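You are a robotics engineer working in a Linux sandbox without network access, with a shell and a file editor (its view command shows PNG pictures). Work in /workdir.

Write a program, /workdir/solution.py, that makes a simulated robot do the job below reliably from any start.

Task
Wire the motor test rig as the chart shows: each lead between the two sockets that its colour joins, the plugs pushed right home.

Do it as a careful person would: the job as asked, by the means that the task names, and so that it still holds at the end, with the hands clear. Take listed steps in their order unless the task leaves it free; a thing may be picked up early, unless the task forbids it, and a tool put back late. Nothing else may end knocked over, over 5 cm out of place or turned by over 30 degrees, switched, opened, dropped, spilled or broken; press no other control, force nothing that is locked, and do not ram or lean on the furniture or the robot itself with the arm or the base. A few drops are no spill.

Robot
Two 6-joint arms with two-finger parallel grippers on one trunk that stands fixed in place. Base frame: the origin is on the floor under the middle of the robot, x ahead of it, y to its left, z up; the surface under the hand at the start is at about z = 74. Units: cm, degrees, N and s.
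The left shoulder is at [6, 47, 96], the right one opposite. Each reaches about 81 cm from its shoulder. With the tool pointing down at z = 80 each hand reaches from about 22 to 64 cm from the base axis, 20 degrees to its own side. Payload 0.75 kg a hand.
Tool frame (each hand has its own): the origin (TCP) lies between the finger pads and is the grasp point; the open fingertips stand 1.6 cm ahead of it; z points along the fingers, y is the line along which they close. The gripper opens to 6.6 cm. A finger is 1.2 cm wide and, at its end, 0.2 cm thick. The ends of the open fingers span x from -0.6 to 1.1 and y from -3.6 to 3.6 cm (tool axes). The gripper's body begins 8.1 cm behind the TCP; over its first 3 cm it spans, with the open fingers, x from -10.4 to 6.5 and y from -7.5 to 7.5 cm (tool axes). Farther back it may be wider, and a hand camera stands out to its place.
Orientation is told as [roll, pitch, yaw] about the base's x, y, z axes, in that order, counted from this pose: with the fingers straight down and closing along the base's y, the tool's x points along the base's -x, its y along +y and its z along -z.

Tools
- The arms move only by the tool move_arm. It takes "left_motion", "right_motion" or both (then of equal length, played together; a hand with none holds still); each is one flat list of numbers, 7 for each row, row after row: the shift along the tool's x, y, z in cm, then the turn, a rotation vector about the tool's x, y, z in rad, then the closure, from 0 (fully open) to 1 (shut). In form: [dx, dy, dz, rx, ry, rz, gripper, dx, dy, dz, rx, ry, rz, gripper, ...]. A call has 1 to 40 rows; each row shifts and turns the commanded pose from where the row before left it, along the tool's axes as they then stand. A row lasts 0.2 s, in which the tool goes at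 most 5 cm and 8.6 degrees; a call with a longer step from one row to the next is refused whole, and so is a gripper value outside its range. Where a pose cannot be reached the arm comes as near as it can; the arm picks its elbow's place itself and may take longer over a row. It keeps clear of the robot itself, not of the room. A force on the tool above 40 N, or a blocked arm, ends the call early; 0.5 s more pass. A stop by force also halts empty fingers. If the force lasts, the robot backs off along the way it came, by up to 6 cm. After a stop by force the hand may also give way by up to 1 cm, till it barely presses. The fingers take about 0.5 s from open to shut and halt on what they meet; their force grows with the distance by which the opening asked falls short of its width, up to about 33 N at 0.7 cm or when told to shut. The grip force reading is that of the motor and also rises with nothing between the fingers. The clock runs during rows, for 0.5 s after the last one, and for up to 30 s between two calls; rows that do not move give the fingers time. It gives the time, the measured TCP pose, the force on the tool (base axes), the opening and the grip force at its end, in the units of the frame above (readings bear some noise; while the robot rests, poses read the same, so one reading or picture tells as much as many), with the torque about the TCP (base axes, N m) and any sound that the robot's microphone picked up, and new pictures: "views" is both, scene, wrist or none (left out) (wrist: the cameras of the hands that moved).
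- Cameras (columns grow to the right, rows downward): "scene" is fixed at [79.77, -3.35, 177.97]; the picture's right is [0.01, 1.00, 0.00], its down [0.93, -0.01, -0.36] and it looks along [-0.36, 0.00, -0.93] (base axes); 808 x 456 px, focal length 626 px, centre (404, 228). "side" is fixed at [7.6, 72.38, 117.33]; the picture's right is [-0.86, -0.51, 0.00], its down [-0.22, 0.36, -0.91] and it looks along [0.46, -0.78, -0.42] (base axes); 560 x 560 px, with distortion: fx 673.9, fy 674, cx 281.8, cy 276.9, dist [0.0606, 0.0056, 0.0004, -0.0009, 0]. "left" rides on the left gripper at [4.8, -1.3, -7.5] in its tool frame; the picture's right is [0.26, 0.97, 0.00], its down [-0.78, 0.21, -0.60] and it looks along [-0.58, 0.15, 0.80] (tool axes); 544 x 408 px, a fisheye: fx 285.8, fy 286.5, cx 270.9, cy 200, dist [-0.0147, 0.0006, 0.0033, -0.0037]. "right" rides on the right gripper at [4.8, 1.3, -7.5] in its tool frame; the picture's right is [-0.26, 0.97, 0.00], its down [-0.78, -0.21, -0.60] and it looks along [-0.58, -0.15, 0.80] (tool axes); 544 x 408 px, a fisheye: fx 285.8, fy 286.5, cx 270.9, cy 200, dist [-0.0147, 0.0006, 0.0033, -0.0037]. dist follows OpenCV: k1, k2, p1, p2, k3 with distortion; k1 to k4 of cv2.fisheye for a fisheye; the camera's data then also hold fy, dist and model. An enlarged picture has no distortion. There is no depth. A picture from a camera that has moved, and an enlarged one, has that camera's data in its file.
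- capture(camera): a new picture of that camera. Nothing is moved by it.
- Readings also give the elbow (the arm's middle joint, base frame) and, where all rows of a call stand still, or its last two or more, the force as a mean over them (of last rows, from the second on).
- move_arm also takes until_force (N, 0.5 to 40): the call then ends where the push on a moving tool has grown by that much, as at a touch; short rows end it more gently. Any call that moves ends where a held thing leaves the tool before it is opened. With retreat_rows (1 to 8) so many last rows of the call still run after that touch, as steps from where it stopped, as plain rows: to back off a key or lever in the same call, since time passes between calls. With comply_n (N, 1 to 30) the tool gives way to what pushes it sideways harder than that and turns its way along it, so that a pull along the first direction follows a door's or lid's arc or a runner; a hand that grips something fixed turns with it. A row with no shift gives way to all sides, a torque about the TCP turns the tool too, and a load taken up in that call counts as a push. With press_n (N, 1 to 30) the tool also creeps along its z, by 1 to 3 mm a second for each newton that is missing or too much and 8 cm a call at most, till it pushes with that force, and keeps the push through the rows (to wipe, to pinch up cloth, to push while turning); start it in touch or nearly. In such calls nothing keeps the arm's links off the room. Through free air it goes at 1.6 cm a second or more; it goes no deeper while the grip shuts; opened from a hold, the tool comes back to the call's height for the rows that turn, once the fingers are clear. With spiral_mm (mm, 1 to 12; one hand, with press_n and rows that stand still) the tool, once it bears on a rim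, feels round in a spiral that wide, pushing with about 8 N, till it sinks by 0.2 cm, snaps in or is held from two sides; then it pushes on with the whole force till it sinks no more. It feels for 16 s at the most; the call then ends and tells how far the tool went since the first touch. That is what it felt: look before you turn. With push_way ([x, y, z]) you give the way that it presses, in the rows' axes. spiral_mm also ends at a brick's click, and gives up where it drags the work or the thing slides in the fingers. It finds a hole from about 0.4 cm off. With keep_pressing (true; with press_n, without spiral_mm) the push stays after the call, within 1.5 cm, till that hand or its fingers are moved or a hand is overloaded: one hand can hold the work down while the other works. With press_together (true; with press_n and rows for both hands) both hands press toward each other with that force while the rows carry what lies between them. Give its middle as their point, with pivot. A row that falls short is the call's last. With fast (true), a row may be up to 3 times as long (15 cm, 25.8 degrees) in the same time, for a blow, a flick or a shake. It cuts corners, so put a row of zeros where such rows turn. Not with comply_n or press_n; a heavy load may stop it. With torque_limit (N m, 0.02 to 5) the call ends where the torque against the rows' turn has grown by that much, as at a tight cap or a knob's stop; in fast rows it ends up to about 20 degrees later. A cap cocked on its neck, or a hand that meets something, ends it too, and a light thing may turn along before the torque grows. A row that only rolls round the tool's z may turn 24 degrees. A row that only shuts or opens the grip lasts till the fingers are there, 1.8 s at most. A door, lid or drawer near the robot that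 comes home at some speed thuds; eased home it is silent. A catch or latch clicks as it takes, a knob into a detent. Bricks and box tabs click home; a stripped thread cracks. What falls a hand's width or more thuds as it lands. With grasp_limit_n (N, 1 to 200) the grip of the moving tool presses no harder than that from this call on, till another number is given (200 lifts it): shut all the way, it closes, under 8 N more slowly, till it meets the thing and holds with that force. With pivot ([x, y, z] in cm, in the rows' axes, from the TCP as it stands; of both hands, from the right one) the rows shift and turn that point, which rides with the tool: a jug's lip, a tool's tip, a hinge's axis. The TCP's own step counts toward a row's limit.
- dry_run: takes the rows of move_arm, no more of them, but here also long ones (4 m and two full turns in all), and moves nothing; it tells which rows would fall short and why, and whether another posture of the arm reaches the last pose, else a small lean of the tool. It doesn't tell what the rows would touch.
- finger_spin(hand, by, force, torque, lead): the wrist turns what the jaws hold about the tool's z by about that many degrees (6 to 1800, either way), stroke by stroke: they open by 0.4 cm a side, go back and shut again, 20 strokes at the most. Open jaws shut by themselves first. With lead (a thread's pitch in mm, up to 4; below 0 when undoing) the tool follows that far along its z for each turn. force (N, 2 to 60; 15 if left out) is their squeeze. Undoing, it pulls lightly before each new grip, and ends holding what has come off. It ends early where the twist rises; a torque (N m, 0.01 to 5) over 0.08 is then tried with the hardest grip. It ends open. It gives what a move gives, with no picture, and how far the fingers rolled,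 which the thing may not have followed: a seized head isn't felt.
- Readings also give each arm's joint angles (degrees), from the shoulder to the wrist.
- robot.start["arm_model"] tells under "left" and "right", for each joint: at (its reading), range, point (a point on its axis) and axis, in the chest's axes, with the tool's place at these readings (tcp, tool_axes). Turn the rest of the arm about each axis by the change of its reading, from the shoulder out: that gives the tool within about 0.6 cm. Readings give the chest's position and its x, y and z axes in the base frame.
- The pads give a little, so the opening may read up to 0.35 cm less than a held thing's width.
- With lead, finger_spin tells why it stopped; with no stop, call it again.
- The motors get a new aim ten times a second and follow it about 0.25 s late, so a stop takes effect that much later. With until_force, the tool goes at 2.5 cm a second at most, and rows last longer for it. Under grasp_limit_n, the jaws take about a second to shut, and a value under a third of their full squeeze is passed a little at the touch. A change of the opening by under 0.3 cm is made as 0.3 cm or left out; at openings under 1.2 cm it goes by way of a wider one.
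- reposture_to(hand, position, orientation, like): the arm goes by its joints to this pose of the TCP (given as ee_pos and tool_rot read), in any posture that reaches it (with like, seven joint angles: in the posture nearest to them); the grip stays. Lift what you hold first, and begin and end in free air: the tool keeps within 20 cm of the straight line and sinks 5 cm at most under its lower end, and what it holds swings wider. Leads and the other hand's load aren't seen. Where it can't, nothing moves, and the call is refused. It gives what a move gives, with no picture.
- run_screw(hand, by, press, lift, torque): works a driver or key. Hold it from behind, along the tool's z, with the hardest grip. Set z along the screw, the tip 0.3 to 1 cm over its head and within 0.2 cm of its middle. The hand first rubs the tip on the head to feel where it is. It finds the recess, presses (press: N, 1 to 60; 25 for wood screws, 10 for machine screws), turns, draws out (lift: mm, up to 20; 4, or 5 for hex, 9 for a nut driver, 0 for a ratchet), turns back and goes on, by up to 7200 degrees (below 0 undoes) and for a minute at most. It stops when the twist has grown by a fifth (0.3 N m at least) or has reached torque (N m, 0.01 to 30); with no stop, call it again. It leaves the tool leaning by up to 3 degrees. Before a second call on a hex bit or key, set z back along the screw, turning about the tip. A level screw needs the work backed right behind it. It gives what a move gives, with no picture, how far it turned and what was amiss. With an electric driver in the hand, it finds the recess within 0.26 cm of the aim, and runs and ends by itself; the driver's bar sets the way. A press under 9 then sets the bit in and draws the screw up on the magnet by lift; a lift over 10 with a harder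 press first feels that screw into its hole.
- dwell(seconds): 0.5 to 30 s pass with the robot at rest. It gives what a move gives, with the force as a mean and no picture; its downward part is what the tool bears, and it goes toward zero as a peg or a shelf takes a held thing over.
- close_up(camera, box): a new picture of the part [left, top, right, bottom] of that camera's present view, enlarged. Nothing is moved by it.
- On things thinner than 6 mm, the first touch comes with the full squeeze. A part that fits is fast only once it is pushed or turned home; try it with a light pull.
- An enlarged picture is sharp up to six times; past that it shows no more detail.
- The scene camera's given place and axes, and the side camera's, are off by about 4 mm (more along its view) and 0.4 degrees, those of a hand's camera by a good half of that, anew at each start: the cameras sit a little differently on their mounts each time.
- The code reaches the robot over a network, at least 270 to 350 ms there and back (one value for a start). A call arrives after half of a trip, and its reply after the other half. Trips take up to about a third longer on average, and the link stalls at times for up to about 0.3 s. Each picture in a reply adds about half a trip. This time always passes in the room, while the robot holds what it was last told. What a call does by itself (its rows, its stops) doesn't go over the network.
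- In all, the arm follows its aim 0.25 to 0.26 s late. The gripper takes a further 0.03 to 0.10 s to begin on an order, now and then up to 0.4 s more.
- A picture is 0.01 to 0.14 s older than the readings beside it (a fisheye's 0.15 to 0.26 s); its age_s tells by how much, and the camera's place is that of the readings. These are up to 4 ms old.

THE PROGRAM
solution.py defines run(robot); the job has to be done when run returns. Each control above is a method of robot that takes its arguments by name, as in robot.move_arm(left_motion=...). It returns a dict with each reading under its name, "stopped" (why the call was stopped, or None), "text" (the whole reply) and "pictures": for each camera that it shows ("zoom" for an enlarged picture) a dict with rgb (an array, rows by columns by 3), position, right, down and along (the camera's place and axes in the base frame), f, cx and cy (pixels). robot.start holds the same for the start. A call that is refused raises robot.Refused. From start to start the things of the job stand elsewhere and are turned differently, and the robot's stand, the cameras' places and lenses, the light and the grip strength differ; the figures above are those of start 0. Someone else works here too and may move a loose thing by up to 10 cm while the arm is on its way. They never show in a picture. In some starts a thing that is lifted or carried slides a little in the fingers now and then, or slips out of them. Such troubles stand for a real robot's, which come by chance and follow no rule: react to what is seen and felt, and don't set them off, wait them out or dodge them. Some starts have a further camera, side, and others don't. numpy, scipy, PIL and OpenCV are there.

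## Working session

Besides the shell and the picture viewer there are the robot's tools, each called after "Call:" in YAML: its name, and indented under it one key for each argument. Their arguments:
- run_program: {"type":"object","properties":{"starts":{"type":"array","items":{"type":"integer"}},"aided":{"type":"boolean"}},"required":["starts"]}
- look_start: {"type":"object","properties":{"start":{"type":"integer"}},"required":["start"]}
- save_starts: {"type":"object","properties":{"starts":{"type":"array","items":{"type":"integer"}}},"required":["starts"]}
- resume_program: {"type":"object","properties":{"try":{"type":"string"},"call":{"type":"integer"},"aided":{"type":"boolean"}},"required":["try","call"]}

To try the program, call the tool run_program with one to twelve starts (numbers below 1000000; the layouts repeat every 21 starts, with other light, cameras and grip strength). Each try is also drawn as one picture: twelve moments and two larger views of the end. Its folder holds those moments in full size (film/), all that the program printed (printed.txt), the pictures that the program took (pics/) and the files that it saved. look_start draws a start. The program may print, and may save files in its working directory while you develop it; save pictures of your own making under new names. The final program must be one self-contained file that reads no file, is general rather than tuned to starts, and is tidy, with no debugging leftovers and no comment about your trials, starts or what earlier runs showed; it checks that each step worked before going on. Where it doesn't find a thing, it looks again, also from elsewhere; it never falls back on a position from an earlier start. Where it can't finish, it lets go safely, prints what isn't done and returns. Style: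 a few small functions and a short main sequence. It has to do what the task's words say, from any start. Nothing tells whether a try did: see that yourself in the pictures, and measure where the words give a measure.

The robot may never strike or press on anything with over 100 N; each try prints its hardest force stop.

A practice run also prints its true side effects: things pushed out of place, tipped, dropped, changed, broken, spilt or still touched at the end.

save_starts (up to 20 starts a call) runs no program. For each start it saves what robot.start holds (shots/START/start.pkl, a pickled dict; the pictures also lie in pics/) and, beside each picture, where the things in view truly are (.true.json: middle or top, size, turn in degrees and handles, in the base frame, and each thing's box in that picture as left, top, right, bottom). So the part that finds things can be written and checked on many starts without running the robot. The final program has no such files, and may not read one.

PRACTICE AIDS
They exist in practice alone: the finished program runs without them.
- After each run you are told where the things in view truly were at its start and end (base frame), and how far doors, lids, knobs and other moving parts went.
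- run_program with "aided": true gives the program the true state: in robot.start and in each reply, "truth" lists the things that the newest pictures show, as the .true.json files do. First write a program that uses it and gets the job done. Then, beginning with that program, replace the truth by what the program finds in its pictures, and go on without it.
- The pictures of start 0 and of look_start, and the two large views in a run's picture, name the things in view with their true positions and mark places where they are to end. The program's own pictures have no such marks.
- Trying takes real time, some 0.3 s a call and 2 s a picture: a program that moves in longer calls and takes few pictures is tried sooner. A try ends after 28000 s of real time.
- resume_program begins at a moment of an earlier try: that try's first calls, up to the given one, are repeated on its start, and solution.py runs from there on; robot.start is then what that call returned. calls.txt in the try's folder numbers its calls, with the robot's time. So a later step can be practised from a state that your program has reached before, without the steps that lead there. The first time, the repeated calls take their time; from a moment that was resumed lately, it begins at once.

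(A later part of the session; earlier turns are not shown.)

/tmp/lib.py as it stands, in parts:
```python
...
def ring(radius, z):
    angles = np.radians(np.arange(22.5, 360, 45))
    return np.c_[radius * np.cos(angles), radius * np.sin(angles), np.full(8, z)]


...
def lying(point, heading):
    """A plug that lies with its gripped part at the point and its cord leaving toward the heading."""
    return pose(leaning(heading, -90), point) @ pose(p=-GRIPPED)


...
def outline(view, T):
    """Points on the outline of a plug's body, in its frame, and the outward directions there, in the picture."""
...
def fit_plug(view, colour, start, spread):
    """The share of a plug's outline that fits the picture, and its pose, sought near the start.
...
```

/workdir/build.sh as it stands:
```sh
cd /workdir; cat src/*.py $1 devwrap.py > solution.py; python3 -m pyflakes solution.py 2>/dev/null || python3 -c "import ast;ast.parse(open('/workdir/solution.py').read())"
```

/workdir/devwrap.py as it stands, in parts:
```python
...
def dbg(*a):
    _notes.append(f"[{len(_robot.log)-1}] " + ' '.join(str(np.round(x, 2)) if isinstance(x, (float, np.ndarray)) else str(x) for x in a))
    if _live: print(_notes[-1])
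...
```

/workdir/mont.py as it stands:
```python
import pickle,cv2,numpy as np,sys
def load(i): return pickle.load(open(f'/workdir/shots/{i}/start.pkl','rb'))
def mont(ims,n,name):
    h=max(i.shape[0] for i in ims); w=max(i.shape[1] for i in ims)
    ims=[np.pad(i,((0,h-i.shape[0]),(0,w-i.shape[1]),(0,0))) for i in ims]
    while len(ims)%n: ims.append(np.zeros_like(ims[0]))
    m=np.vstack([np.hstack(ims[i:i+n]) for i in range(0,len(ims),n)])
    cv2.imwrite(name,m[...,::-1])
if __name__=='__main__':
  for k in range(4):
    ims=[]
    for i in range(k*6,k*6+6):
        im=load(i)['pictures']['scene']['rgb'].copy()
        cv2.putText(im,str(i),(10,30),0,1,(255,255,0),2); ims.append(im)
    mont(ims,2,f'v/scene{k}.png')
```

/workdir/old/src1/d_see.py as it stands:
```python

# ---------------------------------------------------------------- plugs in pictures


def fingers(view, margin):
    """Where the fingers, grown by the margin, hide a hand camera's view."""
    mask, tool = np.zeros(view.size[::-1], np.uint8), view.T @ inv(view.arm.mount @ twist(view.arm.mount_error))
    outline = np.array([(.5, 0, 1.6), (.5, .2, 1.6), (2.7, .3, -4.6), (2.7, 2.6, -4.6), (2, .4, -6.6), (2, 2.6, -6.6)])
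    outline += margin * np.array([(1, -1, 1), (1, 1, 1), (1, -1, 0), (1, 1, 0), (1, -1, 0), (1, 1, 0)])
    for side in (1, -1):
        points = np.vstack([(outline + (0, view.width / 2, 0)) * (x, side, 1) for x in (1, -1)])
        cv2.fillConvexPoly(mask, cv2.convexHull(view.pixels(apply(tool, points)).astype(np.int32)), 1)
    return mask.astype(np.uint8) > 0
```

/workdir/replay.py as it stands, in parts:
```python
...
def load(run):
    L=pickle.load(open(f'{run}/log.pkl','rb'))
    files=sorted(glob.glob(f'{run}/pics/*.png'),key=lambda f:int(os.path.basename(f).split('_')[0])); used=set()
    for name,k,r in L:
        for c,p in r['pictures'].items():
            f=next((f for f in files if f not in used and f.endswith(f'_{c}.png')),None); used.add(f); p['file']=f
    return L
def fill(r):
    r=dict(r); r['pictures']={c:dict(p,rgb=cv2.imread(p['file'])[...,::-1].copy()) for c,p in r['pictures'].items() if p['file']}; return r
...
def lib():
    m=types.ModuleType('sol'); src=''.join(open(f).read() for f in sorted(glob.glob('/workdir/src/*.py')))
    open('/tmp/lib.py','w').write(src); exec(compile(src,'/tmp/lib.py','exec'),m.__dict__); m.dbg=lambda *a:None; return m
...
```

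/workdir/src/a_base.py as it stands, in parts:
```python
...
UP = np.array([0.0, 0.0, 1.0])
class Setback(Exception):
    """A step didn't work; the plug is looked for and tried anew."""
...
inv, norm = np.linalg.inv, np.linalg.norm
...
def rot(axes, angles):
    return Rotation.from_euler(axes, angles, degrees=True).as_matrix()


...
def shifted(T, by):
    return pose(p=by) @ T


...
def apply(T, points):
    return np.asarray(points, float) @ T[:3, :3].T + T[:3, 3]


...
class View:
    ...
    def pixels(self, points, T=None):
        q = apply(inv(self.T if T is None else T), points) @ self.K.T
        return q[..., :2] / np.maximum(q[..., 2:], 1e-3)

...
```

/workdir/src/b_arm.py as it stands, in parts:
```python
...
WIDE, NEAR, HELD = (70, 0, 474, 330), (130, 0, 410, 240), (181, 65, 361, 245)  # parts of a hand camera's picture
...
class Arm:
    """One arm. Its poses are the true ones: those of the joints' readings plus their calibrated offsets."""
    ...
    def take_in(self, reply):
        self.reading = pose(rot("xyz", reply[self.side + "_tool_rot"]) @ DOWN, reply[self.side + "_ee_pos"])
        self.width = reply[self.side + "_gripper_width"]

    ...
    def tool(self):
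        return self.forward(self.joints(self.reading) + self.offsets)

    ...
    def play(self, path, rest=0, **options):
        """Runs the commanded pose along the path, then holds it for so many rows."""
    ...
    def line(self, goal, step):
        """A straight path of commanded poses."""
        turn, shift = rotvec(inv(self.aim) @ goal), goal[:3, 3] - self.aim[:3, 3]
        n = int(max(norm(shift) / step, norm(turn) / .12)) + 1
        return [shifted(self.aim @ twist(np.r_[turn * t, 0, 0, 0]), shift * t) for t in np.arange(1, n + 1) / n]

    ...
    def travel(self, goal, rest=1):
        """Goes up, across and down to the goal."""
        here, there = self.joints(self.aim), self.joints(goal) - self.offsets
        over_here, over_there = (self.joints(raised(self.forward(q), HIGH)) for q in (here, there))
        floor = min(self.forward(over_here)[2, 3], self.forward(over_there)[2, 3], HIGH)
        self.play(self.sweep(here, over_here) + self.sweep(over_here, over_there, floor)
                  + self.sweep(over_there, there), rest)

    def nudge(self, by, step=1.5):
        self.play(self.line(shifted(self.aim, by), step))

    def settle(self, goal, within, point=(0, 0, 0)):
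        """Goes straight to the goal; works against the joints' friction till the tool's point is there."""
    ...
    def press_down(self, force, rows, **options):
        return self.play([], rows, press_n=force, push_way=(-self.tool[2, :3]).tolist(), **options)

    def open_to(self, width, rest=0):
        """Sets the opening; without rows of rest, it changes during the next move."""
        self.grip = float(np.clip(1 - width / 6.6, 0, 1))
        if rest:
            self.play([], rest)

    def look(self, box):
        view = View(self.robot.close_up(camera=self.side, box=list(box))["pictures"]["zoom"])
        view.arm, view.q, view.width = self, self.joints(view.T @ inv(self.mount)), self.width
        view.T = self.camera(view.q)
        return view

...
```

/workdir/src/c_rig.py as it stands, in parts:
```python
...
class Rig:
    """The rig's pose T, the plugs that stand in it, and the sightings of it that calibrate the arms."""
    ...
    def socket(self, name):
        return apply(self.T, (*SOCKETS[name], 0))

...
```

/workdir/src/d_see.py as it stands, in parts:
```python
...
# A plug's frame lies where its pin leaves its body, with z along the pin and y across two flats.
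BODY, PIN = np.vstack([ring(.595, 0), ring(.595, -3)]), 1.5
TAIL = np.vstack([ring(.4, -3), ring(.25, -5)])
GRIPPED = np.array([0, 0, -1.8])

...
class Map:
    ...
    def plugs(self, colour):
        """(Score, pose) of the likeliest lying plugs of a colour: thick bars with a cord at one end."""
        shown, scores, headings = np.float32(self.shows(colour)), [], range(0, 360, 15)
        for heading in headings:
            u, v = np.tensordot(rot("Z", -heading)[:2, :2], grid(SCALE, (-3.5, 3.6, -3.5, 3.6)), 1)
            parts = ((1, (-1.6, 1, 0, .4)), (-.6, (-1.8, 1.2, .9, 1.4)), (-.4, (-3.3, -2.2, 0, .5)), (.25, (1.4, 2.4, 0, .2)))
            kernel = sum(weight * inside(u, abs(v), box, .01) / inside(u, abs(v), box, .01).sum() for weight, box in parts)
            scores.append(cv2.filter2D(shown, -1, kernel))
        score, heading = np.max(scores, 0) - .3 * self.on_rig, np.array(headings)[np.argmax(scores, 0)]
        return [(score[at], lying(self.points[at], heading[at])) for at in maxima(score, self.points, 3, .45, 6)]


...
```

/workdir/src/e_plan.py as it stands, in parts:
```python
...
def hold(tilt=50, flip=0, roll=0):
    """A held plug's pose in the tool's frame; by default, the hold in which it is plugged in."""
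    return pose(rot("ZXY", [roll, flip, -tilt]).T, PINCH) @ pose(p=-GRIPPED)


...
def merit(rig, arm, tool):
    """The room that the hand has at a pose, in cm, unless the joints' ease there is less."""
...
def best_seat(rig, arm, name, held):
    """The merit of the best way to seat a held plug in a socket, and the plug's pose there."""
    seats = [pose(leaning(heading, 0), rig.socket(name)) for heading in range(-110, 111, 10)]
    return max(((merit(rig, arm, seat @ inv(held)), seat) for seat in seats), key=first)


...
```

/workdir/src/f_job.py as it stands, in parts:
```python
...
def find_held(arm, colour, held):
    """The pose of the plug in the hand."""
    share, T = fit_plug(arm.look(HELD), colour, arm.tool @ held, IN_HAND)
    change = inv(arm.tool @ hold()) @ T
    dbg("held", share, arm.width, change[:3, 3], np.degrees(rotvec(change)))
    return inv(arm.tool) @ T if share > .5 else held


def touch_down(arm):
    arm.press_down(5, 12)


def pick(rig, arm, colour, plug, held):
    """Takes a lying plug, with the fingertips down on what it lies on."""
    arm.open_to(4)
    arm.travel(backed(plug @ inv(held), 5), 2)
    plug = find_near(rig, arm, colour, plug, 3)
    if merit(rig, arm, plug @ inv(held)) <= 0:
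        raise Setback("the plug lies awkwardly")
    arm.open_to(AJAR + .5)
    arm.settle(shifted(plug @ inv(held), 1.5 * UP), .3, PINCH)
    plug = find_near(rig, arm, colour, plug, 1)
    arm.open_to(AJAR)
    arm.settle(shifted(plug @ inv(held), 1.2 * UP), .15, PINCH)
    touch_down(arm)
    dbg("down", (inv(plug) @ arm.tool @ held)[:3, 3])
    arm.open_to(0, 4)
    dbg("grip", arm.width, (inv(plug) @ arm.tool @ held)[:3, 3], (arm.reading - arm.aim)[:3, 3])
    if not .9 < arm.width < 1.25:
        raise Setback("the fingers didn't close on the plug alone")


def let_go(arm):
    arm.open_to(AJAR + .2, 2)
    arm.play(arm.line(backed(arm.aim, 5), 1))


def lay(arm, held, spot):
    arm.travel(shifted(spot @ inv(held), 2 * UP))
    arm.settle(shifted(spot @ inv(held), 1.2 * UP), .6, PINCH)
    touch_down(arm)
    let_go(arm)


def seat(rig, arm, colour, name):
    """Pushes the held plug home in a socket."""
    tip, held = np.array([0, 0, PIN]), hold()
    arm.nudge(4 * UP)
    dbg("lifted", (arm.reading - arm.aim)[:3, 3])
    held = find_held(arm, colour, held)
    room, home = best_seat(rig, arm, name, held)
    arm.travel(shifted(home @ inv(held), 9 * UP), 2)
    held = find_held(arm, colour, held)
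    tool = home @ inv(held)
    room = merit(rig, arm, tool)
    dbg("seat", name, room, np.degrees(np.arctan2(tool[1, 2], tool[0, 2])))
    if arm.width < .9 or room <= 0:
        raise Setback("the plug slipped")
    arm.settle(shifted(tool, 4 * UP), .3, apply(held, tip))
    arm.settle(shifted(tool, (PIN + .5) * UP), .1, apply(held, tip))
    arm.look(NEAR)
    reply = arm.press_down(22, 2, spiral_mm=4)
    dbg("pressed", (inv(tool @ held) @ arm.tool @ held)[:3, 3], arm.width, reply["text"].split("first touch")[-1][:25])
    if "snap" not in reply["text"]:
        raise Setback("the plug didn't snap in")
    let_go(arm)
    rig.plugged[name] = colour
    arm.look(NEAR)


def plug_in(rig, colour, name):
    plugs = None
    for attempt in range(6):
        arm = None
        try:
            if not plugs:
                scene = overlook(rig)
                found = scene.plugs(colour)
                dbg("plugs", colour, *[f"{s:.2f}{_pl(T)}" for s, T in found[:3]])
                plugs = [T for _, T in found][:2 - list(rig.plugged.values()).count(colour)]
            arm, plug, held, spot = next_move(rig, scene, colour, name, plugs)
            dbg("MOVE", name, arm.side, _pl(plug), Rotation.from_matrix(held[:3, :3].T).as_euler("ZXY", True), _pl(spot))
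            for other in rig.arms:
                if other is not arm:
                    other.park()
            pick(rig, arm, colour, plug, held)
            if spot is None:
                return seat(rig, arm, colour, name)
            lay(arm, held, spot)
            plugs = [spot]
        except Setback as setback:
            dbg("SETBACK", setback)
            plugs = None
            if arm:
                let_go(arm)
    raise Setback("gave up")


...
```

```bash
cd /workdir && cat > st.py <<'E'
from replay import *
from mont import mont
m=lib()
class Dummy: start={}
def state(L,i):
    r,A=pickle.loads(L[i][2]['_state']); arms=[m.Arm.__new__(m.Arm) for a in A]
    j=max(k for k in range(i+1) if 'left_ee_pos' in L[k][2])
    for arm,a in zip(arms,A): arm.__dict__.update(a); arm.take_in(L[j][2])
    rig=m.Rig(r['T'],arms); rig.__dict__.update(r); return rig
def view(L,i):
    rig=state(L,i); arm=rig.arms[L[i][1]['camera']=='right']
    class R:
        def close_up(s,**k): return fill(L[i][2])
    arm.robot=R(); return rig,arm,arm.look((0,0,1,1))
def draw(v,Ts,col=((255,255,255),(0,255,255))):
    im=v.rgb.copy()
    for T,c in zip(Ts,col):
        p,n=m.outline(v,T)
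        for q in v.pixels(m.apply(T,np.r_[p,[(0,0,1.5)]])): cv2.circle(im,tuple(np.int32(q*8)),8,c,-1,shift=3)
    return im
def truth(L,i,col): return [t for t in L[i][2].get('truth',[]) if t['name']==col+' plug']
E
python3 - <<'E'
from st import *
ims=[]
for run,ly,hs in (('012_start0',40,(47,49,54)),('012_start19',58,(64,66,76))):
    L=load('runs/'+run); rig,arm,v=view(L,ly); print(run,arm.mount_error)
    P=m.lying(m.apply(arm.tool,m.PINCH)-1.5*m.UP,np.degrees(np.arctan2(-arm.tool[1,2],-arm.tool[0,2])))
    q,T=m.fit_plug(v,'yellow',P,m.LYING); c=m.apply(T,(0,0,-1.15)); t=min(truth(L,ly,'yellow'),key=lambda t:m.norm(t['centre']-c)); off=c-t['centre']; print(' lying',q,off)
    q,T=m.fit_plug(v,'yellow',P,np.array([20,2,10,.5,.4,.4])); print(' free',q,T[2,3]); ims.append(draw(v,[T])[200:472,136:408].repeat(2,0).repeat(2,1))
    for i in hs:
        rig,arm,v=view(L,i); q,T=m.fit_plug(v,'yellow',arm.tool@m.hold(),m.IN_HAND); c=m.apply(T,(0,0,-1.15))
        t=min(truth(L,i,'yellow'),key=lambda t:m.norm(t['centre']-c))
        N=arm.tool@m.hold(); print(i,q,'fit',m.apply(m.inv(N),c)+(0,0,1.15),'true',m.apply(m.inv(N),t['centre']+off)+(0,0,1.15),t['tilt'],t['yaw'],np.degrees(np.arccos(-T[2,2])), c-off-t['centre'])
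        if i!=hs[0]: ims.append(draw(v,[T]))
mont(ims,3,'v/m.png')
E
```

```text
012_start0 [-0.    0.    0.   -0.   -0.23  0.32]
 lying 0.7714285714285715 [ 1.38 -0.26 -0.43]
 free 0.8446601941747572 73.90735474798352
47 0.6875 fit [ 0.4  -0.1   0.01] true [-0.34 -0.17  0.25] 90 -78.0 91.47903691847246 [0.21 0.12 0.74]
49 0.7086614173228346 fit [ 0.36 -0.1   0.02] true [-0.19 -0.06  0.69] 1 -109.0 1.6335216021015233 [-0.55  0.14  0.66]
54 0.6911764705882353 fit [-0.13 -0.1   0.25] true [-0.3  -0.05  0.67] 1 -109.0 1.922859978783636 [-0.18  0.01  0.42]
012_start19 [-0.    0.    0.   -0.11  0.07  0.57]
 lying 0.8037383177570093 [-0.3   0.4  -0.08]
 free 0.8037383177570093 74.19538144362319
64 0.6791044776119403 fit [ 0.36 -0.01  0.08] true [-0.08 -0.    0.34] 90 -71.0 92.14811399417228 [0.24 0.09 0.44]
66 0.6766917293233082 fit [ 0.35 -0.02  0.03] true [0.19 0.   0.41] 2 -99.0 0.9494643841001916 [-0.18  0.01  0.37]
76 0.7323943661971831 fit [ 0.32 -0.1   0.06] true [ 0.3  -0.08  0.42] 1 -99.0 2.0039034519727577 [-0.02 -0.01  0.36]
```

View /workdir/v/m.png

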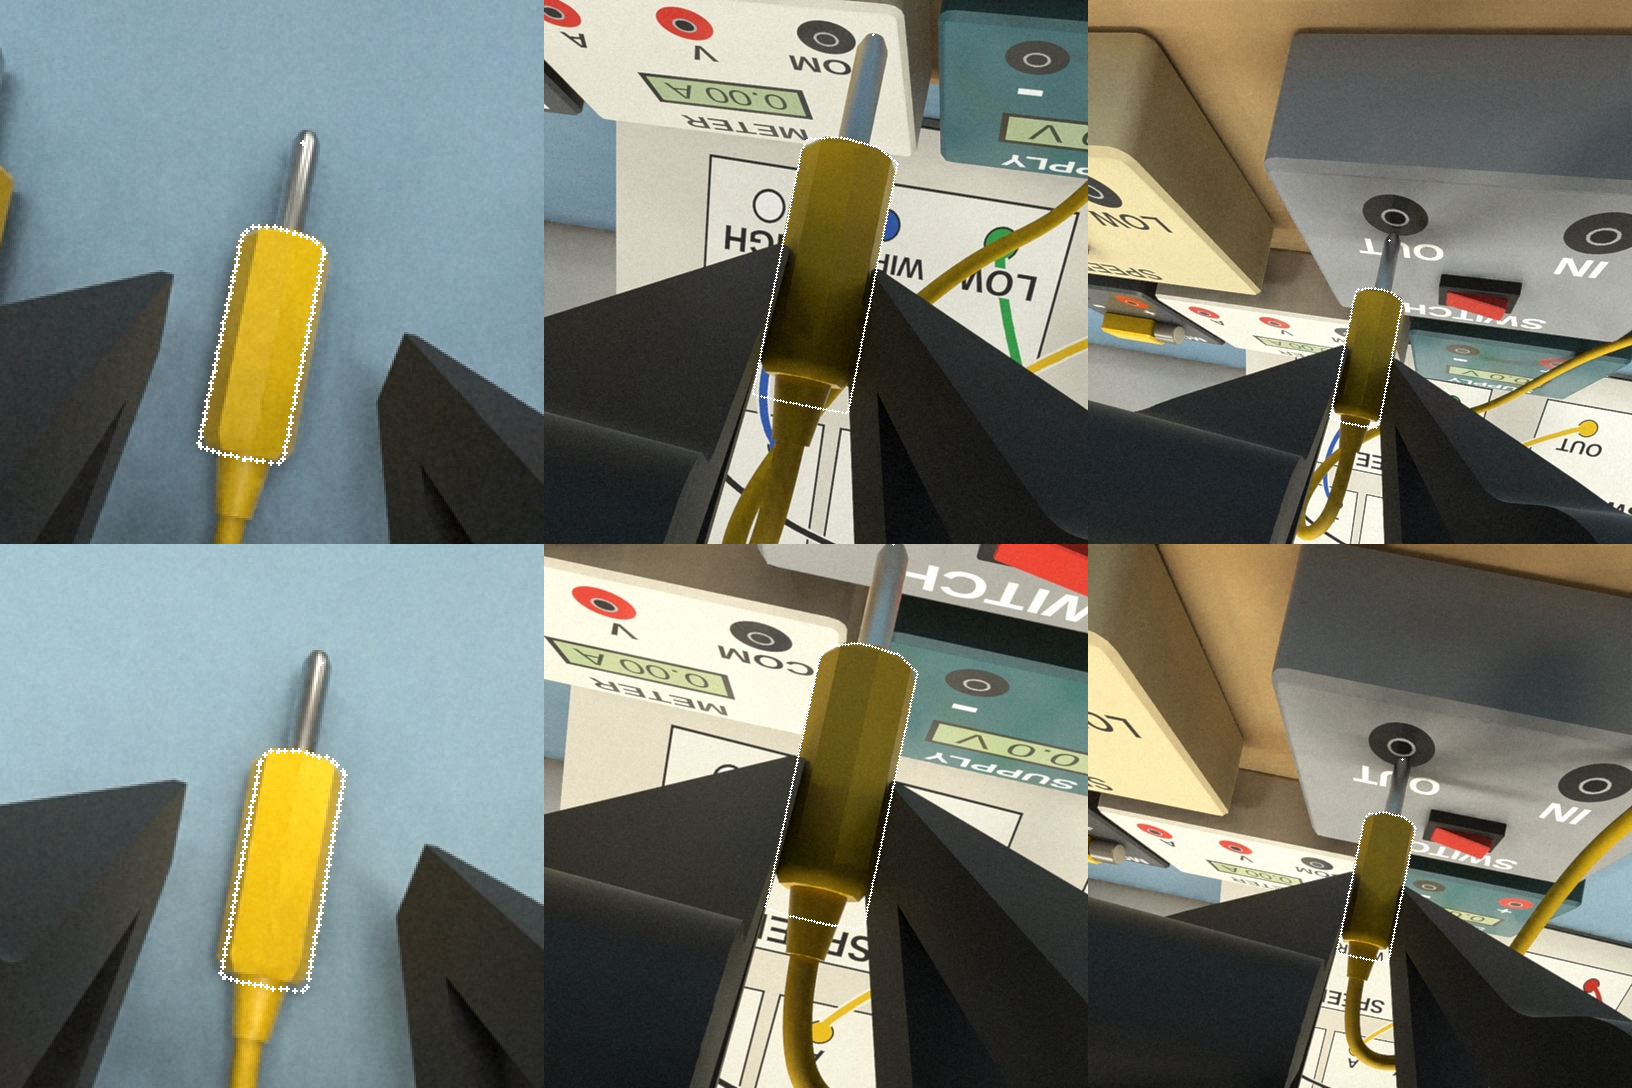

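```bash
cd /workdir && python3 - <<'E'
from st import *
import itertools
D=[]
for run in ('012_start0','012_start9','012_start19'):
    L=load('runs/'+run); N=open(f'runs/{run}/notes.txt').read().split('\n'); prev=None
    for l in N:
        w=l.replace('[',' ').replace(']',' ').split()
        if len(w)>3 and w[1]=='near' and float(w[3])>.6:
            i=int(w[0]); rig,arm,v=view(L,i)
            if arm.width<3 and abs(float(w[6])-74.55)<.1:
                t=min(truth(L,i,'yellow'),key=lambda t:m.norm(np.array(t['centre'])-np.array(w[4:7],float)))
                h=min((t['yaw']+90,t['yaw']-90),key=lambda h:m.rot('Z',h)[:,0]@arm.tool[:3,2])
                if abs(arm.tool[2,2]+.766)<.05: D.append((v,m.lying(np.array(w[4:7],float)+1.8*m.rot('Z',h)[:,0],h),0))
        if len(w)>3 and w[1]=='held':
            i=int(w[0]); rig,arm,v=view(L,i); D.append((v,arm.tool@m.hold(),1))
print([d[2] for d in D])
def body(r,l,c): return np.vstack([m.ring(r-c,0),m.ring(r,-c),m.ring(r,-l+c),m.ring(r-c,-l)])
for r,l,c in itertools.product((.58,.595,.61),(2.8,2.9,3.0),(.07,.14)):
    m.BODY=body(r,l,c); o=[[],[]]
    for v,T0,k in D:
        q,T=m.fit_plug(v,'yellow',T0,m.IN_HAND*(1,1,1,2,1,1) if k else np.array([8,1,8,.6,.3,.3])); o[k].append([q,m.apply(m.inv(T0)@T,m.GRIPPED)[0]])
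    print(r,l,c,'lying',np.mean(o[0],0),np.std(o[0],0)[1].round(2),'held',np.mean(o[1],0),np.std(o[1],0)[1].round(2))
v=[d for d in D if d[2]][0][0]; cv2.imwrite('v/m.png',cv2.resize(v.rgb[20:500,180:400,::-1],None,fx=2,fy=2,interpolation=cv2.INTER_CUBIC).transpose(1,0,2))
E
```

```text
[0, 1, 1, 0, 1, 1, 0, 1, 1, 0, 1, 1]
0.58 2.8 0.07 lying [0.88 0.05] 0.07 held [0.74 0.1 ] 0.21
0.58 2.8 0.14 lying [0.89 0.17] 0.07 held [0.69 0.12] 0.09
0.58 2.9 0.07 lying [ 0.84 -0.01] 0.25 held [0.79 0.08] 0.38
0.58 2.9 0.14 lying [0.86 0.05] 0.25 held [0.75 0.15] 0.36
0.58 3.0 0.07 lying [0.77 0.18] 0.3 held [0.73 0.13] 0.51
0.58 3.0 0.14 lying [0.81 0.03] 0.29 held [0.73 0.12] 0.46
0.595 2.8 0.07 lying [ 0.91 -0.02] 0.05 held [0.68 0.01] 0.1
0.595 2.8 0.14 lying [0.89 0.13] 0.11 held [0.82 0.16] 0.09
0.595 2.9 0.07 lying [ 0.87 -0.22] 0.12 held [ 0.73 -0.03] 0.3
0.595 2.9 0.14 lying [ 0.86 -0.05] 0.16 held [0.72 0.05] 0.27
0.595 3.0 0.07 lying [ 0.8  -0.15] 0.26 held [ 0.74 -0.02] 0.48
0.595 3.0 0.14 lying [ 0.83 -0.12] 0.2 held [ 0.77 -0.  ] 0.39
0.61 2.8 0.07 lying [ 0.9  -0.08] 0.08 held [0.82 0.03] 0.07
0.61 2.8 0.14 lying [0.9  0.04] 0.09 held [0.87 0.11] 0.06
0.61 2.9 0.07 lying [ 0.89 -0.33] 0.09 held [ 0.71 -0.13] 0.22
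0.61 2.9 0.14 lying [ 0.87 -0.14] 0.19 held [ 0.77 -0.07] 0.18
0.61 3.0 0.07 lying [ 0.81 -0.31] 0.24 held [ 0.74 -0.17] 0.39
0.61 3.0 0.14 lying [ 0.86 -0.33] 0.23 held [ 0.74 -0.14] 0.33
```

View /workdir/v/m.png

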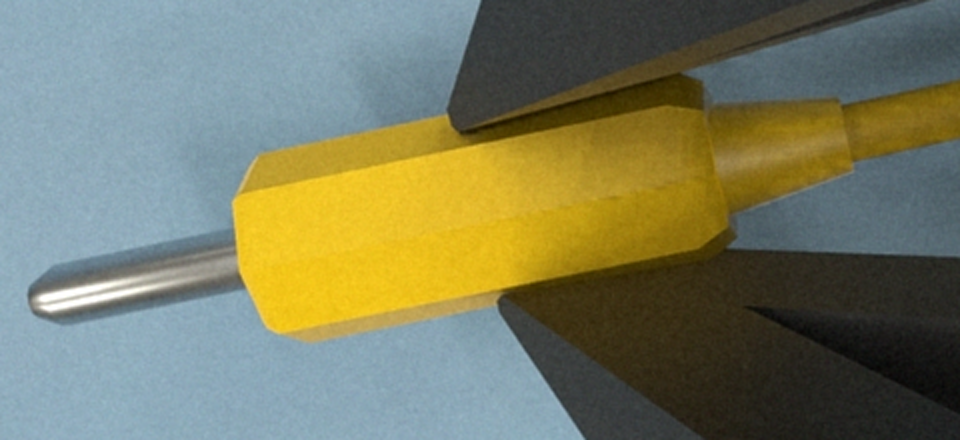

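```bash
cd /workdir && python3 - <<'E'
s=open('src/d_see.py').read()
s=s.replace('''BODY, PIN = np.vstack([ring(.595, 0), ring(.595, -3)]), 1.5
TAIL = np.vstack([ring(.4, -3), ring(.25, -5)])
GRIPPED = np.array([0, 0, -1.8])''','''BODY = np.vstack([ring(.48, 0), ring(.61, -.13), ring(.61, -2.67), ring(.48, -2.8)])
TIP, GRIPPED = np.array([0, 0, 1.6]), np.array([0, 0, -1.6])''')
s=s.replace("((1, (-1.6, 1, 0, .4)), (-.6, (-1.8, 1.2, .9, 1.4)), (-.4, (-3.3, -2.2, 0, .5)), (.25, (1.4, 2.4, 0, .2)))","((1, (-1.4, 1.1, 0, .4)), (-.6, (-1.6, 1.3, .9, 1.4)), (-.4, (-3.1, -2, 0, .5)), (.25, (1.5, 2.5, 0, .2)))")
open('src/d_see.py','w').write(s)
s=open('src/b_arm.py').read()
s=s.replace('''    def open_to(''','''    def ease_off(self):
        """Ends a press, which leaves the commanded pose unknown: a stop on force sets it to the measured one."""
        self.play(self.line(shifted(self.aim, 2 * UP), .5), until_force=1)

    def open_to(''')
open('src/b_arm.py','w').write(s)
s=open('src/f_job.py').read()
s=s.replace('''    arm.open_to(0, 4)
''','''    arm.open_to(0, 4)
    arm.ease_off()
''').replace('''    touch_down(arm)
    let_go(arm)''','''    touch_down(arm)
    arm.ease_off()
    let_go(arm)''').replace("arm.press_down(5, 12)","arm.press_down(4, 12)").replace("inv(held), 2 * UP))","inv(held), 3 * UP))")
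a=s.index('def seat('); b=s.index('def plug_in')
s=s[:a]+'''def seat(rig, arm, colour, name):
    """Pushes the held plug home in a socket."""
    arm.nudge(5 * UP)
    held = find_held(arm, colour, hold())
    room, home = best_seat(rig, arm, name, held)
    arm.travel(shifted(home @ inv(held), 8 * UP), 2)
    for attempt in range(3):
        held = find_held(arm, colour, held)
        tool, tip = home @ inv(held), apply(held, TIP)
        room = merit(rig, arm, tool)
        dbg("seat", name, room, np.degrees(np.arctan2(tool[1, 2], tool[0, 2])))
        if arm.width < .9 or room <= 0:
            raise Setback("the plug slipped")
        arm.play(arm.line(shifted(arm.aim, (tool - arm.tool)[:3, 3] + 4 * UP), 1.5))
        arm.settle(shifted(tool, 2.1 * UP), .1, tip)
        arm.look(NEAR)
        reply = arm.press_down(22, 2, spiral_mm=4)
        dbg("pressed", (inv(home) @ arm.tool @ held)[:3, 3], arm.width, "snap" in reply["text"])
        if "snap" in reply["text"]:
            let_go(arm)
            rig.plugged[name] = colour
            arm.look(NEAR)
            return
        arm.ease_off()
        arm.nudge(6 * UP)
    raise Setback("the plug didn't snap in")


'''+s[b:]
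open('src/f_job.py','w').write(s)
E
cat > nt.sh <<'E'
# nt.sh RUN [from] [count]
cut -c1-230 runs/$1/notes.txt | sed -n "${2:-14},\$p" | grep -v -e 'settle [0-4]' -e '^ ' -e "near . 0.[6-9]" -e "\] left \['press_n', 'push_way'\]" -e "\] right \['press_n', 'push_way'\]" | sed "s/'press_n', 'push_way', //; s/; the commanded pose is now the measured one//; s/stopped in row . (.* hand)//; s/the .* tool went since the first touch//" | head -${3:-200}
E
sh build.sh
```

```text
(no output)
```

Call:
run_program:
  starts: [0,9,19]
  aided: true

```text
start 0: the program ran to its end; ended at 429 s after 199 calls; force stops 0; side effects: none; picture: runs/013_start0/film.png
truly, at the start (base frame, cm): red lead middle [46.6, 34.1, 74.2]; red plug middle [35.5, 32.4, 74.6], turned -71.0 degrees; red plug middle [36.9, 28.4, 74.6], turned -71.0 degrees; yellow lead middle [51.6, 23.9, 74.2]; yellow plug middle [40.3, 23.7, 74.6], turned -78.0 degrees; yellow plug middle [41.2, 19.6, 74.6], turned -78.0 degrees; green lead middle [50.5, 15.7, 74.2]; green plug middle [40.0, 11.9, 74.6], turned -59.0 degrees; green plug middle [42.2, 8.3, 74.6], turned -59.0 degrees; blue lead middle [43.0, -27.3, 74.2]; blue plug middle [31.6, -27.7, 74.6], turned -55.0 degrees; blue plug middle [34.0, -31.1, 74.6], turned -55.0 degrees; black lead middle [68.2, -35.3, 74.2]; black plug middle [57.9, -39.7, 74.6], turned -56.0 degrees; black plug middle [60.2, -43.2, 74.6], turned -56.0 degrees; wiring chart middle [77.0, 0.8, 87.3], turned -94.0 degrees
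truly, at the end (base frame, cm): red lead middle [46.6, 34.1, 74.2]; red plug middle [35.5, 32.4, 74.6], turned -71.0 degrees; red plug middle [36.9, 28.4, 74.6], turned -71.0 degrees; yellow lead middle [50.8, -8.8, 79.3]; yellow plug middle [44.6, -4.4, 79.3], turned 59.0 degrees; yellow plug middle [61.9, -16.1, 78.0], turned 158.0 degrees; green lead middle [50.3, 15.7, 74.2]; green plug middle [39.7, 11.7, 74.6], turned -57.0 degrees; green plug middle [42.2, 8.3, 74.6], turned -59.0 degrees; blue lead middle [43.0, -27.3, 74.2]; blue plug middle [31.6, -27.7, 74.6], turned -55.0 degrees; blue plug middle [34.0, -31.1, 74.6], turned -55.0 degrees; black lead middle [68.2, -35.3, 74.2]; black plug middle [57.9, -39.7, 74.6], turned -56.0 degrees; black plug middle [60.2, -43.2, 74.6], turned -56.0 degrees
EXC  File "solution.py", line 826, in run
    plug_in(rig, colour, name)
    ~~~~~~~^^^^^^^^^^^^^^^^^^^
  File "solution.py", line 817, in plug_in
    raise Setback("gave up")
<run_path>.Setback: gave up

start 9: the program ran to its end; ended at 377 s after 179 calls; force stops 0; side effects: none; picture: runs/013_start9/film.png
truly, at the start (base frame, cm): red lead middle [60.7, 28.1, 74.2]; red plug middle [49.7, 30.5, 74.6], turned -91.0 degrees; red plug middle [49.6, 26.3, 74.6], turned -91.0 degrees; yellow lead middle [53.9, 15.6, 74.2]; yellow plug middle [42.7, 16.5, 74.6], turned -84.0 degrees; yellow plug middle [43.2, 12.3, 74.6], turned -84.0 degrees; green lead middle [58.8, 7.9, 74.2]; green plug middle [47.6, 8.4, 74.6], turned -82.0 degrees; green plug middle [48.2, 4.2, 74.6], turned -82.0 degrees; blue lead middle [62.4, -36.4, 74.3]; blue plug middle [53.9, -32.9, 74.6], turned -90.0 degrees; blue plug middle [53.9, -37.1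, 74.6], turned -90.0 degrees; black lead middle [53.3, -48.7, 74.2]; black plug middle [42.3, -46.7, 74.6], turned -90.0 degrees; black plug middle [42.3, -50.8, 74.6], turned -90.0 degrees
truly, at the end (base frame, cm): red lead middle [60.7, 28.1, 74.2]; red plug middle [49.7, 30.5, 74.6], turned -91.0 degrees; red plug middle [49.6, 26.3, 74.6], turned -91.0 degrees; yellow lead middle [37.6, -14.9, 74.9]; yellow plug middle [38.8, -6.6, 74.7], turned 153.0 degrees; yellow plug middle [40.1, -8.6, 75.1], turned 91.0 degrees; green lead middle [58.8, 7.9, 74.2]; green plug middle [47.6, 8.4, 74.6], turned -82.0 degrees; green plug middle [48.2, 4.2, 74.6], turned -82.0 degrees; blue lead middle [62.4, -36.4, 74.3]; blue plug middle [53.9, -32.9, 74.6], turned -90.0 degrees; blue plug middle [53.9, -37.1, 74.6], turned -90.0 degrees; black lead middle [53.3, -48.7, 74.2]; black plug middle [42.3, -46.7, 74.6], turned -90.0 degrees; black plug middle [42.3, -50.8, 74.6], turned -90.0 degrees; wiring chart middle [76.6, -20.6, 87.3], turned -93.0 degrees
EXC  File "solution.py", line 826, in run
    plug_in(rig, colour, name)
    ~~~~~~~^^^^^^^^^^^^^^^^^^^
  File "solution.py", line 817, in plug_in
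    raise Setback("gave up")
<run_path>.Setback: gave up

start 19: the program ran to its end; ended at 396 s after 177 calls; force stops 0; side effects: none; picture: runs/013_start19/film.png
truly, at the start (base frame, cm): red lead middle [50.9, 30.5, 74.2]; red plug middle [41.8, 35.8, 74.6], turned -122.0 degrees; red plug middle [39.5, 32.2, 74.6], turned -122.0 degrees; yellow lead middle [66.4, 24.6, 74.2]; yellow plug middle [56.8, 26.9, 74.6], turned -91.0 degrees; yellow plug middle [56.7, 22.7, 74.6], turned -91.0 degrees; green lead middle [47.1, 12.2, 74.2]; green plug middle [37.9, 16.3, 74.6], turned -123.0 degrees; green plug middle [35.6, 12.8, 74.6], turned -123.0 degrees; blue lead middle [41.5, -23.9, 74.2]; blue plug middle [33.1, -16.4, 74.6], turned -123.0 degrees; blue plug middle [30.9, -20.0, 74.6], turned -120.0 degrees; black lead middle [43.6, -31.7, 74.2]; black plug middle [33.1, -28.2, 74.6], turned -100.0 degrees; black plug middle [32.3, -32.3, 74.6], turned -93.0 degrees
truly, at the end (base frame, cm): red lead middle [49.4, 4.1, 79.3]; red plug middle [46.4, 12.1, 75.5], turned 127.0 degrees; red plug middle [44.9, 13.6, 75.4], turned 165.0 degrees; yellow lead middle [40.2, 1.1, 78.0]; yellow plug middle [44.7, -6.8, 78.8], turned -8.0 degrees; yellow plug middle [41.2, 1.8, 76.2], turned -118.0 degrees; green lead middle [47.2, 12.5, 74.2]; green plug middle [37.9, 16.4, 74.6], turned -117.0 degrees; green plug middle [35.6, 12.8, 74.6], turned -123.0 degrees; blue lead middle [41.5, -23.9, 74.2]; blue plug middle [33.1, -16.4, 74.6], turned -123.0 degrees; blue plug middle [30.9, -20.0, 74.6], turned -120.0 degrees; black lead middle [43.6, -31.7, 74.2]; black plug middle [33.1, -28.2, 74.6], turned -100.0 degrees; black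 plug middle [32.3, -32.3, 74.6], turned -93.0 degrees; wiring chart middle [79.3, 7.5, 87.3], turned -97.0 degrees
EXC  File "solution.py", line 826, in run
    plug_in(rig, colour, name)
    ~~~~~~~^^^^^^^^^^^^^^^^^^^
  File "solution.py", line 817, in plug_in
    raise Setback("gave up")
<run_path>.Setback: gave up
```

```bash
cd /workdir; sh nt.sh 013_start0 14 60; echo; sh nt.sh 013_start19 14 200 | grep -e MOVE -e held -e seat -e spiral -e pressed -e SETB | head -30;  echo; sh nt.sh 013_start9 14 200 | grep -e MOVE -e held -e seat -e spiral -e pressed -e SETB | head -24
```

```text
[35] plugs yellow 1.23(40.6,23.2,74.5)@15 1.23(41.7,19.2,74.5)@15 0.62(46.7,24.2,74.5)@180
[35] MOVE SWITCH OUT left (40.6,23.2,74.5)@15 [ -0.   0. -50.] None
[44] down [-0.03 -0.18 -0.25]
[46] left ['until_force'] : the force on the tool changed by as much as was asked; the commanded pose now lies on the row's line, as far along as the tool got ['t: 95.3'] [ 0.14  0.03 -3.81] [1.7, -1.0,
[46] grip 1.04 [-0.05  0.09 -0.31] [0. 0. 0.]
[48] held 0.89 1.04 [ 0.22 -0.1   0.25] [0.52 3.81 0.48]
[50] held 0.82 1.04 [ 0.27 -0.12  0.18] [0.58 5.69 0.74]
[50] seat SWITCH OUT 1.52 -18.86
[57] settle 5 [-0.08 -0.03  0.04] [-0.88 -0.42  0.31]
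[59] left ['spiral_mm'] None ['t: 130.4', ': [0.05, 0.0, -0.15]'] [ 0.15  0.09 -0.6 ] [-3.5, 2.6, 11.2]
[59] pressed [-0.35 -0.   -1.51] 1.04 False
[60] left ['until_force'] : the force on the tool changed by as much as was asked; the commanded pose now lies on the row's line, as far along as the tool got ['t: 131.7'] [ 0.14  0.12 -2.58] [-1.0, 3.0
[62] held 0.74 1.04 [ 0.24 -0.09  0.06] [0.36 6.09 0.71]
[62] seat SWITCH OUT 1.52 -19.05
[69] settle 5 [ 0.08 -0.23  0.47] [-0.95 -0.19  0.4 ]
[71] left ['spiral_mm'] : it sank and bears again, or is held from two sides ['t: 158.2', ': [-
[71] pressed [ 1.01 -0.49  0.93] 1.04 False
[72] left ['until_force'] : the force on the tool changed by as much as was asked; the commanded pose now lies on the row's line, as far along as the tool got ['t: 159.7'] [-0.01  0.01 -1.99] [-2.8, 3.4
[74] held 0.35 1.04 [ 0.33 -0.11 -0.11] [0.77 6.87 0.79]
[74] seat SWITCH OUT 1.52 -19.05
[80] settle 5 [-0.   -0.06  0.2 ] [ 0.31  0.04 -0.56]
[82] left ['spiral_mm'] None ['t: 188.6', ': [-0.29, -0.06, -0.02]'] [-0.02 -0.11 -2.25] [6.6, -5.8, 7.0]
[82] pressed [0.31 0.02 0.9 ] 1.04 False
[83] left ['until_force'] : the force on the tool changed by as much as was asked; the commanded pose now lies on the row's line, as far along as the tool got ['t: 189.9'] [-0.09 -0.12 -4.23] [-0.4, 1.4
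[84] SETBACK the plug didn't snap in
[91] plugs yellow 1.23(42.8,15.6,74.5)@-60 1.23(40.8,0.0,74.5)@-105 0.71(45.4,9.9,74.5)@105
[91] MOVE SWITCH OUT right (40.8,0.0,74.5)@-105 [ -0.   0. -50.] None
[98] down [-0.23  0.02  0.08]
[100] right ['until_force'] : the force on the tool changed by as much as was asked; the commanded pose now lies on the row's line, as far along as the tool got ['t: 220.9'] [-0.21  0.01 -3.35] [0.8, 2
[100] grip 1.09 [-0.21  0.13  0.05] [0. 0. 0.]
[102] held 0.75 1.09 [ 0.53 -0.06  0.  ] [ 0.4   4.75 -0.13]
[104] held 0.65 1.09 [ 0.65  0.06 -0.12] [-0.57  7.5  -0.03]
[104] seat SWITCH OUT 1.52 -0.43
[110] right ['spiral_mm'] : it sank and bears again, or is held from two sides ['t: 250.3', '
[110] pressed [0.07 0.01 0.15] 1.09 True
[118] plugs yellow 1.22(44.0,16.1,74.5)@-75 0.72(45.7,10.2,74.5)@105 0.61(48.5,5.9,74.5)@120
[118] MOVE METER A left (44.0,16.1,74.5)@-75 [ -0.   0. -80.] (36.0,12.3,74.5)@-90
[125] down [ 0.09  0.05 -0.09]
[127] left ['until_force'] : the force on the tool changed by as much as was asked; the commanded pose now lies on the row's line, as far along as the tool got ['t: 278.3'] [ 0.47 -0.02 -2.89] [2.8, -1.
[127] grip 1.04 [ 0.11  0.31 -0.02] [0. 0. 0.]
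[131] left ['until_force'] : the force on the tool changed by as much as was asked; the commanded pose now lies on the row's line, as far along as the tool got ['t: 287.5'] [ 0.05 -0.2  -2.45] [-0.6, 0.
[133] MOVE METER A right (36.0,12.3,74.5)@-90 [ -0.   0. -50.] None
[145] settle 5 [0.09 0.07 0.25] [ 0.86 -0.53  0.52]
[146] down [-0.31  0.05  0.31]
[148] right ['until_force'] : the force on the tool changed by as much as was asked; the commanded pose now lies on the row's line, as far along as the tool got ['t: 318.2'] [-0.09 -0.19 -4.71] [1.9, 3
[148] grip 1.04 [-0.32  0.02  0.43] [0. 0. 0.]
[150] held 0.87 1.04 [ 0.35  0.05 -0.44] [1.64 0.84 0.04]
[152] held 0.78 1.04 [ 0.42  0.13 -0.53] [1.3  0.99 0.  ]
[152] seat METER A 1.03 -8.93
[159] right ['spiral_mm'] None ['t: 351.2', ': [0.0, 0.06, -0.07]'] [ 0.21  0.1  -0.41] [5.5, 6.5, 11.0]
[159] pressed [-0.21  0.2  -1.52] 1.04 False
[160] right ['until_force'] : the force on the tool changed by as much as was asked; the commanded pose now lies on the row's line, as far along as the tool got ['t: 352.4'] [ 0.2   0.12 -2.41] [0.5, 0
[162] held 0.79 1.04 [ 0.41  0.13 -0.61] [1.81 1.31 0.03]
[162] seat METER A 1.03 -8.51
[169] right ['spiral_mm'] None ['t: 379.7', ': [-0.03, 0.08, -0.07]'] [ 0.14  0.04 -0.72] [0.3, -2.3, 11.6]
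[169] pressed [-0.19  0.29 -1.56] 1.04 False
[170] right ['until_force'] : the force on the tool changed by as much as was asked; the commanded pose now lies on the row's line, as far along as the tool got ['t: 380.9'] [ 0.12  0.06 -2.73] [0.0, -
[172] held 0.87 1.04 [ 0.39  0.16 -0.65] [2.07 1.22 0.05]
[172] seat METER A 1.03 -8.27
[178] right ['spiral_mm'] None ['t: 406.9', ': [-0.07, 0.01, -0.08]'] [ 0.11 -0.09 -0.22] [1.1, 3.4, 12.4]

[35] MOVE SWITCH OUT left (55.3,27.2,74.5)@0 [-180.    0.  100.] (40.5,24.8,74.5)@15
[50] MOVE SWITCH OUT left (40.5,24.8,74.5)@15 [ -0.   0. -50.] None
[60] held 0.74 1.04 [0.   0.05 0.16] [-0.09  2.34  0.01]
[62] held 0.82 1.04 [ 0.04 -0.01  0.07] [ 0.81  4.23 -0.05]
[62] seat SWITCH OUT 1.52 -89.44
[71] left ['spiral_mm'] None ['t: 161.3', ': [0.07, -0.02, -0.12]'] [ 0.22  0.07 -1.03] [-5.6, 4.1, 10.8]
[71] pressed [-0.28  0.21 -1.43] 1.04 False
[74] held 0.81 1.04 [ 0.   -0.02  0.02] [1.06 5.97 0.33]
[74] seat SWITCH OUT 1.52 -88.91
[83] left ['spiral_mm'] None ['t: 191.7', ': [0.18, 0.0, -0.27]'] [ 0.27 -0.11 -1.17] [-9.3, 7.8, 13.3]
[83] pressed [-0.31  0.39 -1.23] 1.04 False
[86] held 0.59 1.04 [-0.07 -0.05 -0.16] [2.12 3.43 0.02]
[86] seat SWITCH OUT 1.52 -88.35
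[93] left ['spiral_mm'] : it sank and bears again, or is held from two sides ['t: 216.0', ': [0
[93] pressed [0.27 0.58 0.73] 1.04 False
[95] SETBACK the plug didn't snap in
[102] MOVE SWITCH OUT left (59.5,24.1,74.5)@-135 [ -0.   0. -50.] None
[114] held 0.66 1.04 [0.31 0.02 0.04] [ 1.38 -0.09  0.28]
[116] held 0.69 1.04 [ 0.29 -0.08  0.04] [ 2.56 -0.95  0.57]
[116] seat SWITCH OUT 1.52 -7.23
[125] left ['spiral_mm'] : it sank and bears again, or is held from two sides ['t: 281.1', ': [
[125] pressed [ 0.54 -0.3   0.91] 1.04 False
[128] held 0.36 1.04 [ 0.2  -0.05 -0.41] [ 2.42 -0.13  0.62]
[128] seat SWITCH OUT 1.52 -7.23
[134] left ['spiral_mm'] None ['t: 309.4', ': [-0.08, 0.04, -0.18]'] [-0.15 -0.12 -2.87] [6.0, -9.2, 9.4]
[134] pressed [-0.34 -0.02  0.95] 1.04 False
[137] held 0.37 1.04 [ 0.27 -0.07 -0.38] [ 2.61 -0.67  0.59]
[137] seat SWITCH OUT 1.52 -7.23
[146] left ['spiral_mm'] None ['t: 340.6', ': [0.07, 0.06, -0.05]'] [ 0.14 -0.18 -2.87] [-4.7, 5.9, 11.0]
[146] pressed [-0.19  0.15  0.91] 1.04 False

[35] MOVE SWITCH OUT left (41.6,17.2,74.5)@0 [ -0.   0. -80.] (34.5,11.8,74.5)@15
[48] MOVE SWITCH OUT left (34.5,11.8,74.5)@15 [ -0.   0. -50.] None
[59] held 0.85 1.04 [ 0.09 -0.04  0.03] [0.55 3.2  0.29]
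[61] held 0.91 1.03 [ 0.21 -0.1  -0.  ] [1.29 3.69 0.38]
[61] seat SWITCH OUT 1.45 -28.64
[70] left ['spiral_mm'] None ['t: 149.7', ': [0.04, 0.05, -0.24]'] [ 0.02 -0.01 -1.28] [0.0, 2.4, 7.3]
[70] pressed [-0.41  0.04 -1.4 ] 1.03 False
[73] held 0.83 1.03 [ 0.43 -0.11 -0.42] [0.92 4.02 0.16]
[73] seat SWITCH OUT 1.38 -29.15
[79] left ['spiral_mm'] None ['t: 176.4', ': [-0.25, 0.16, -0.69]'] [-0.35 -0.3  -0.01] [1.0, 1.5, 15.0]
[79] pressed [ 0.17 -0.03 -1.12] 1.04 False
[82] held 0.62 1.03 [ 0.31 -0.04 -0.47] [0.35 6.13 0.16]
[82] seat SWITCH OUT 1.34 -29.6
[91] left ['spiral_mm'] : it sank and bears again, or is held from two sides ['t: 196.8', ': [1
[91] pressed [-1.75 -0.35  0.43] 1.03 False
[93] SETBACK the plug didn't snap in
[100] MOVE SWITCH OUT left (40.6,5.8,74.5)@-45 [ -0.   0. -95.] (41.6,28.8,74.5)@-75
[120] MOVE SWITCH OUT left (41.6,28.8,74.5)@-75 [ -0.   0. -50.] None
[130] held 0.86 1.03 [ 0.18 -0.12  0.07] [0.91 3.2  0.39]
[132] held 0.81 1.03 [ 0.44 -0.06 -0.02] [0.46 4.95 0.47]
[132] seat SWITCH OUT 1.38 -29.21
[136] left ['spiral_mm'] None ['t: 290.6', ': [0.12, -0.16, -0.51]'] [ 0.48  0.02 -0.24] [-9.2, 8.5, 11.5]
[136] pressed [-0.2  -0.14 -1.16] 1.03 False
[139] held 0.46 1.03 [ 0.31 -0.13 -0.41] [0.12 2.45 0.47]
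```

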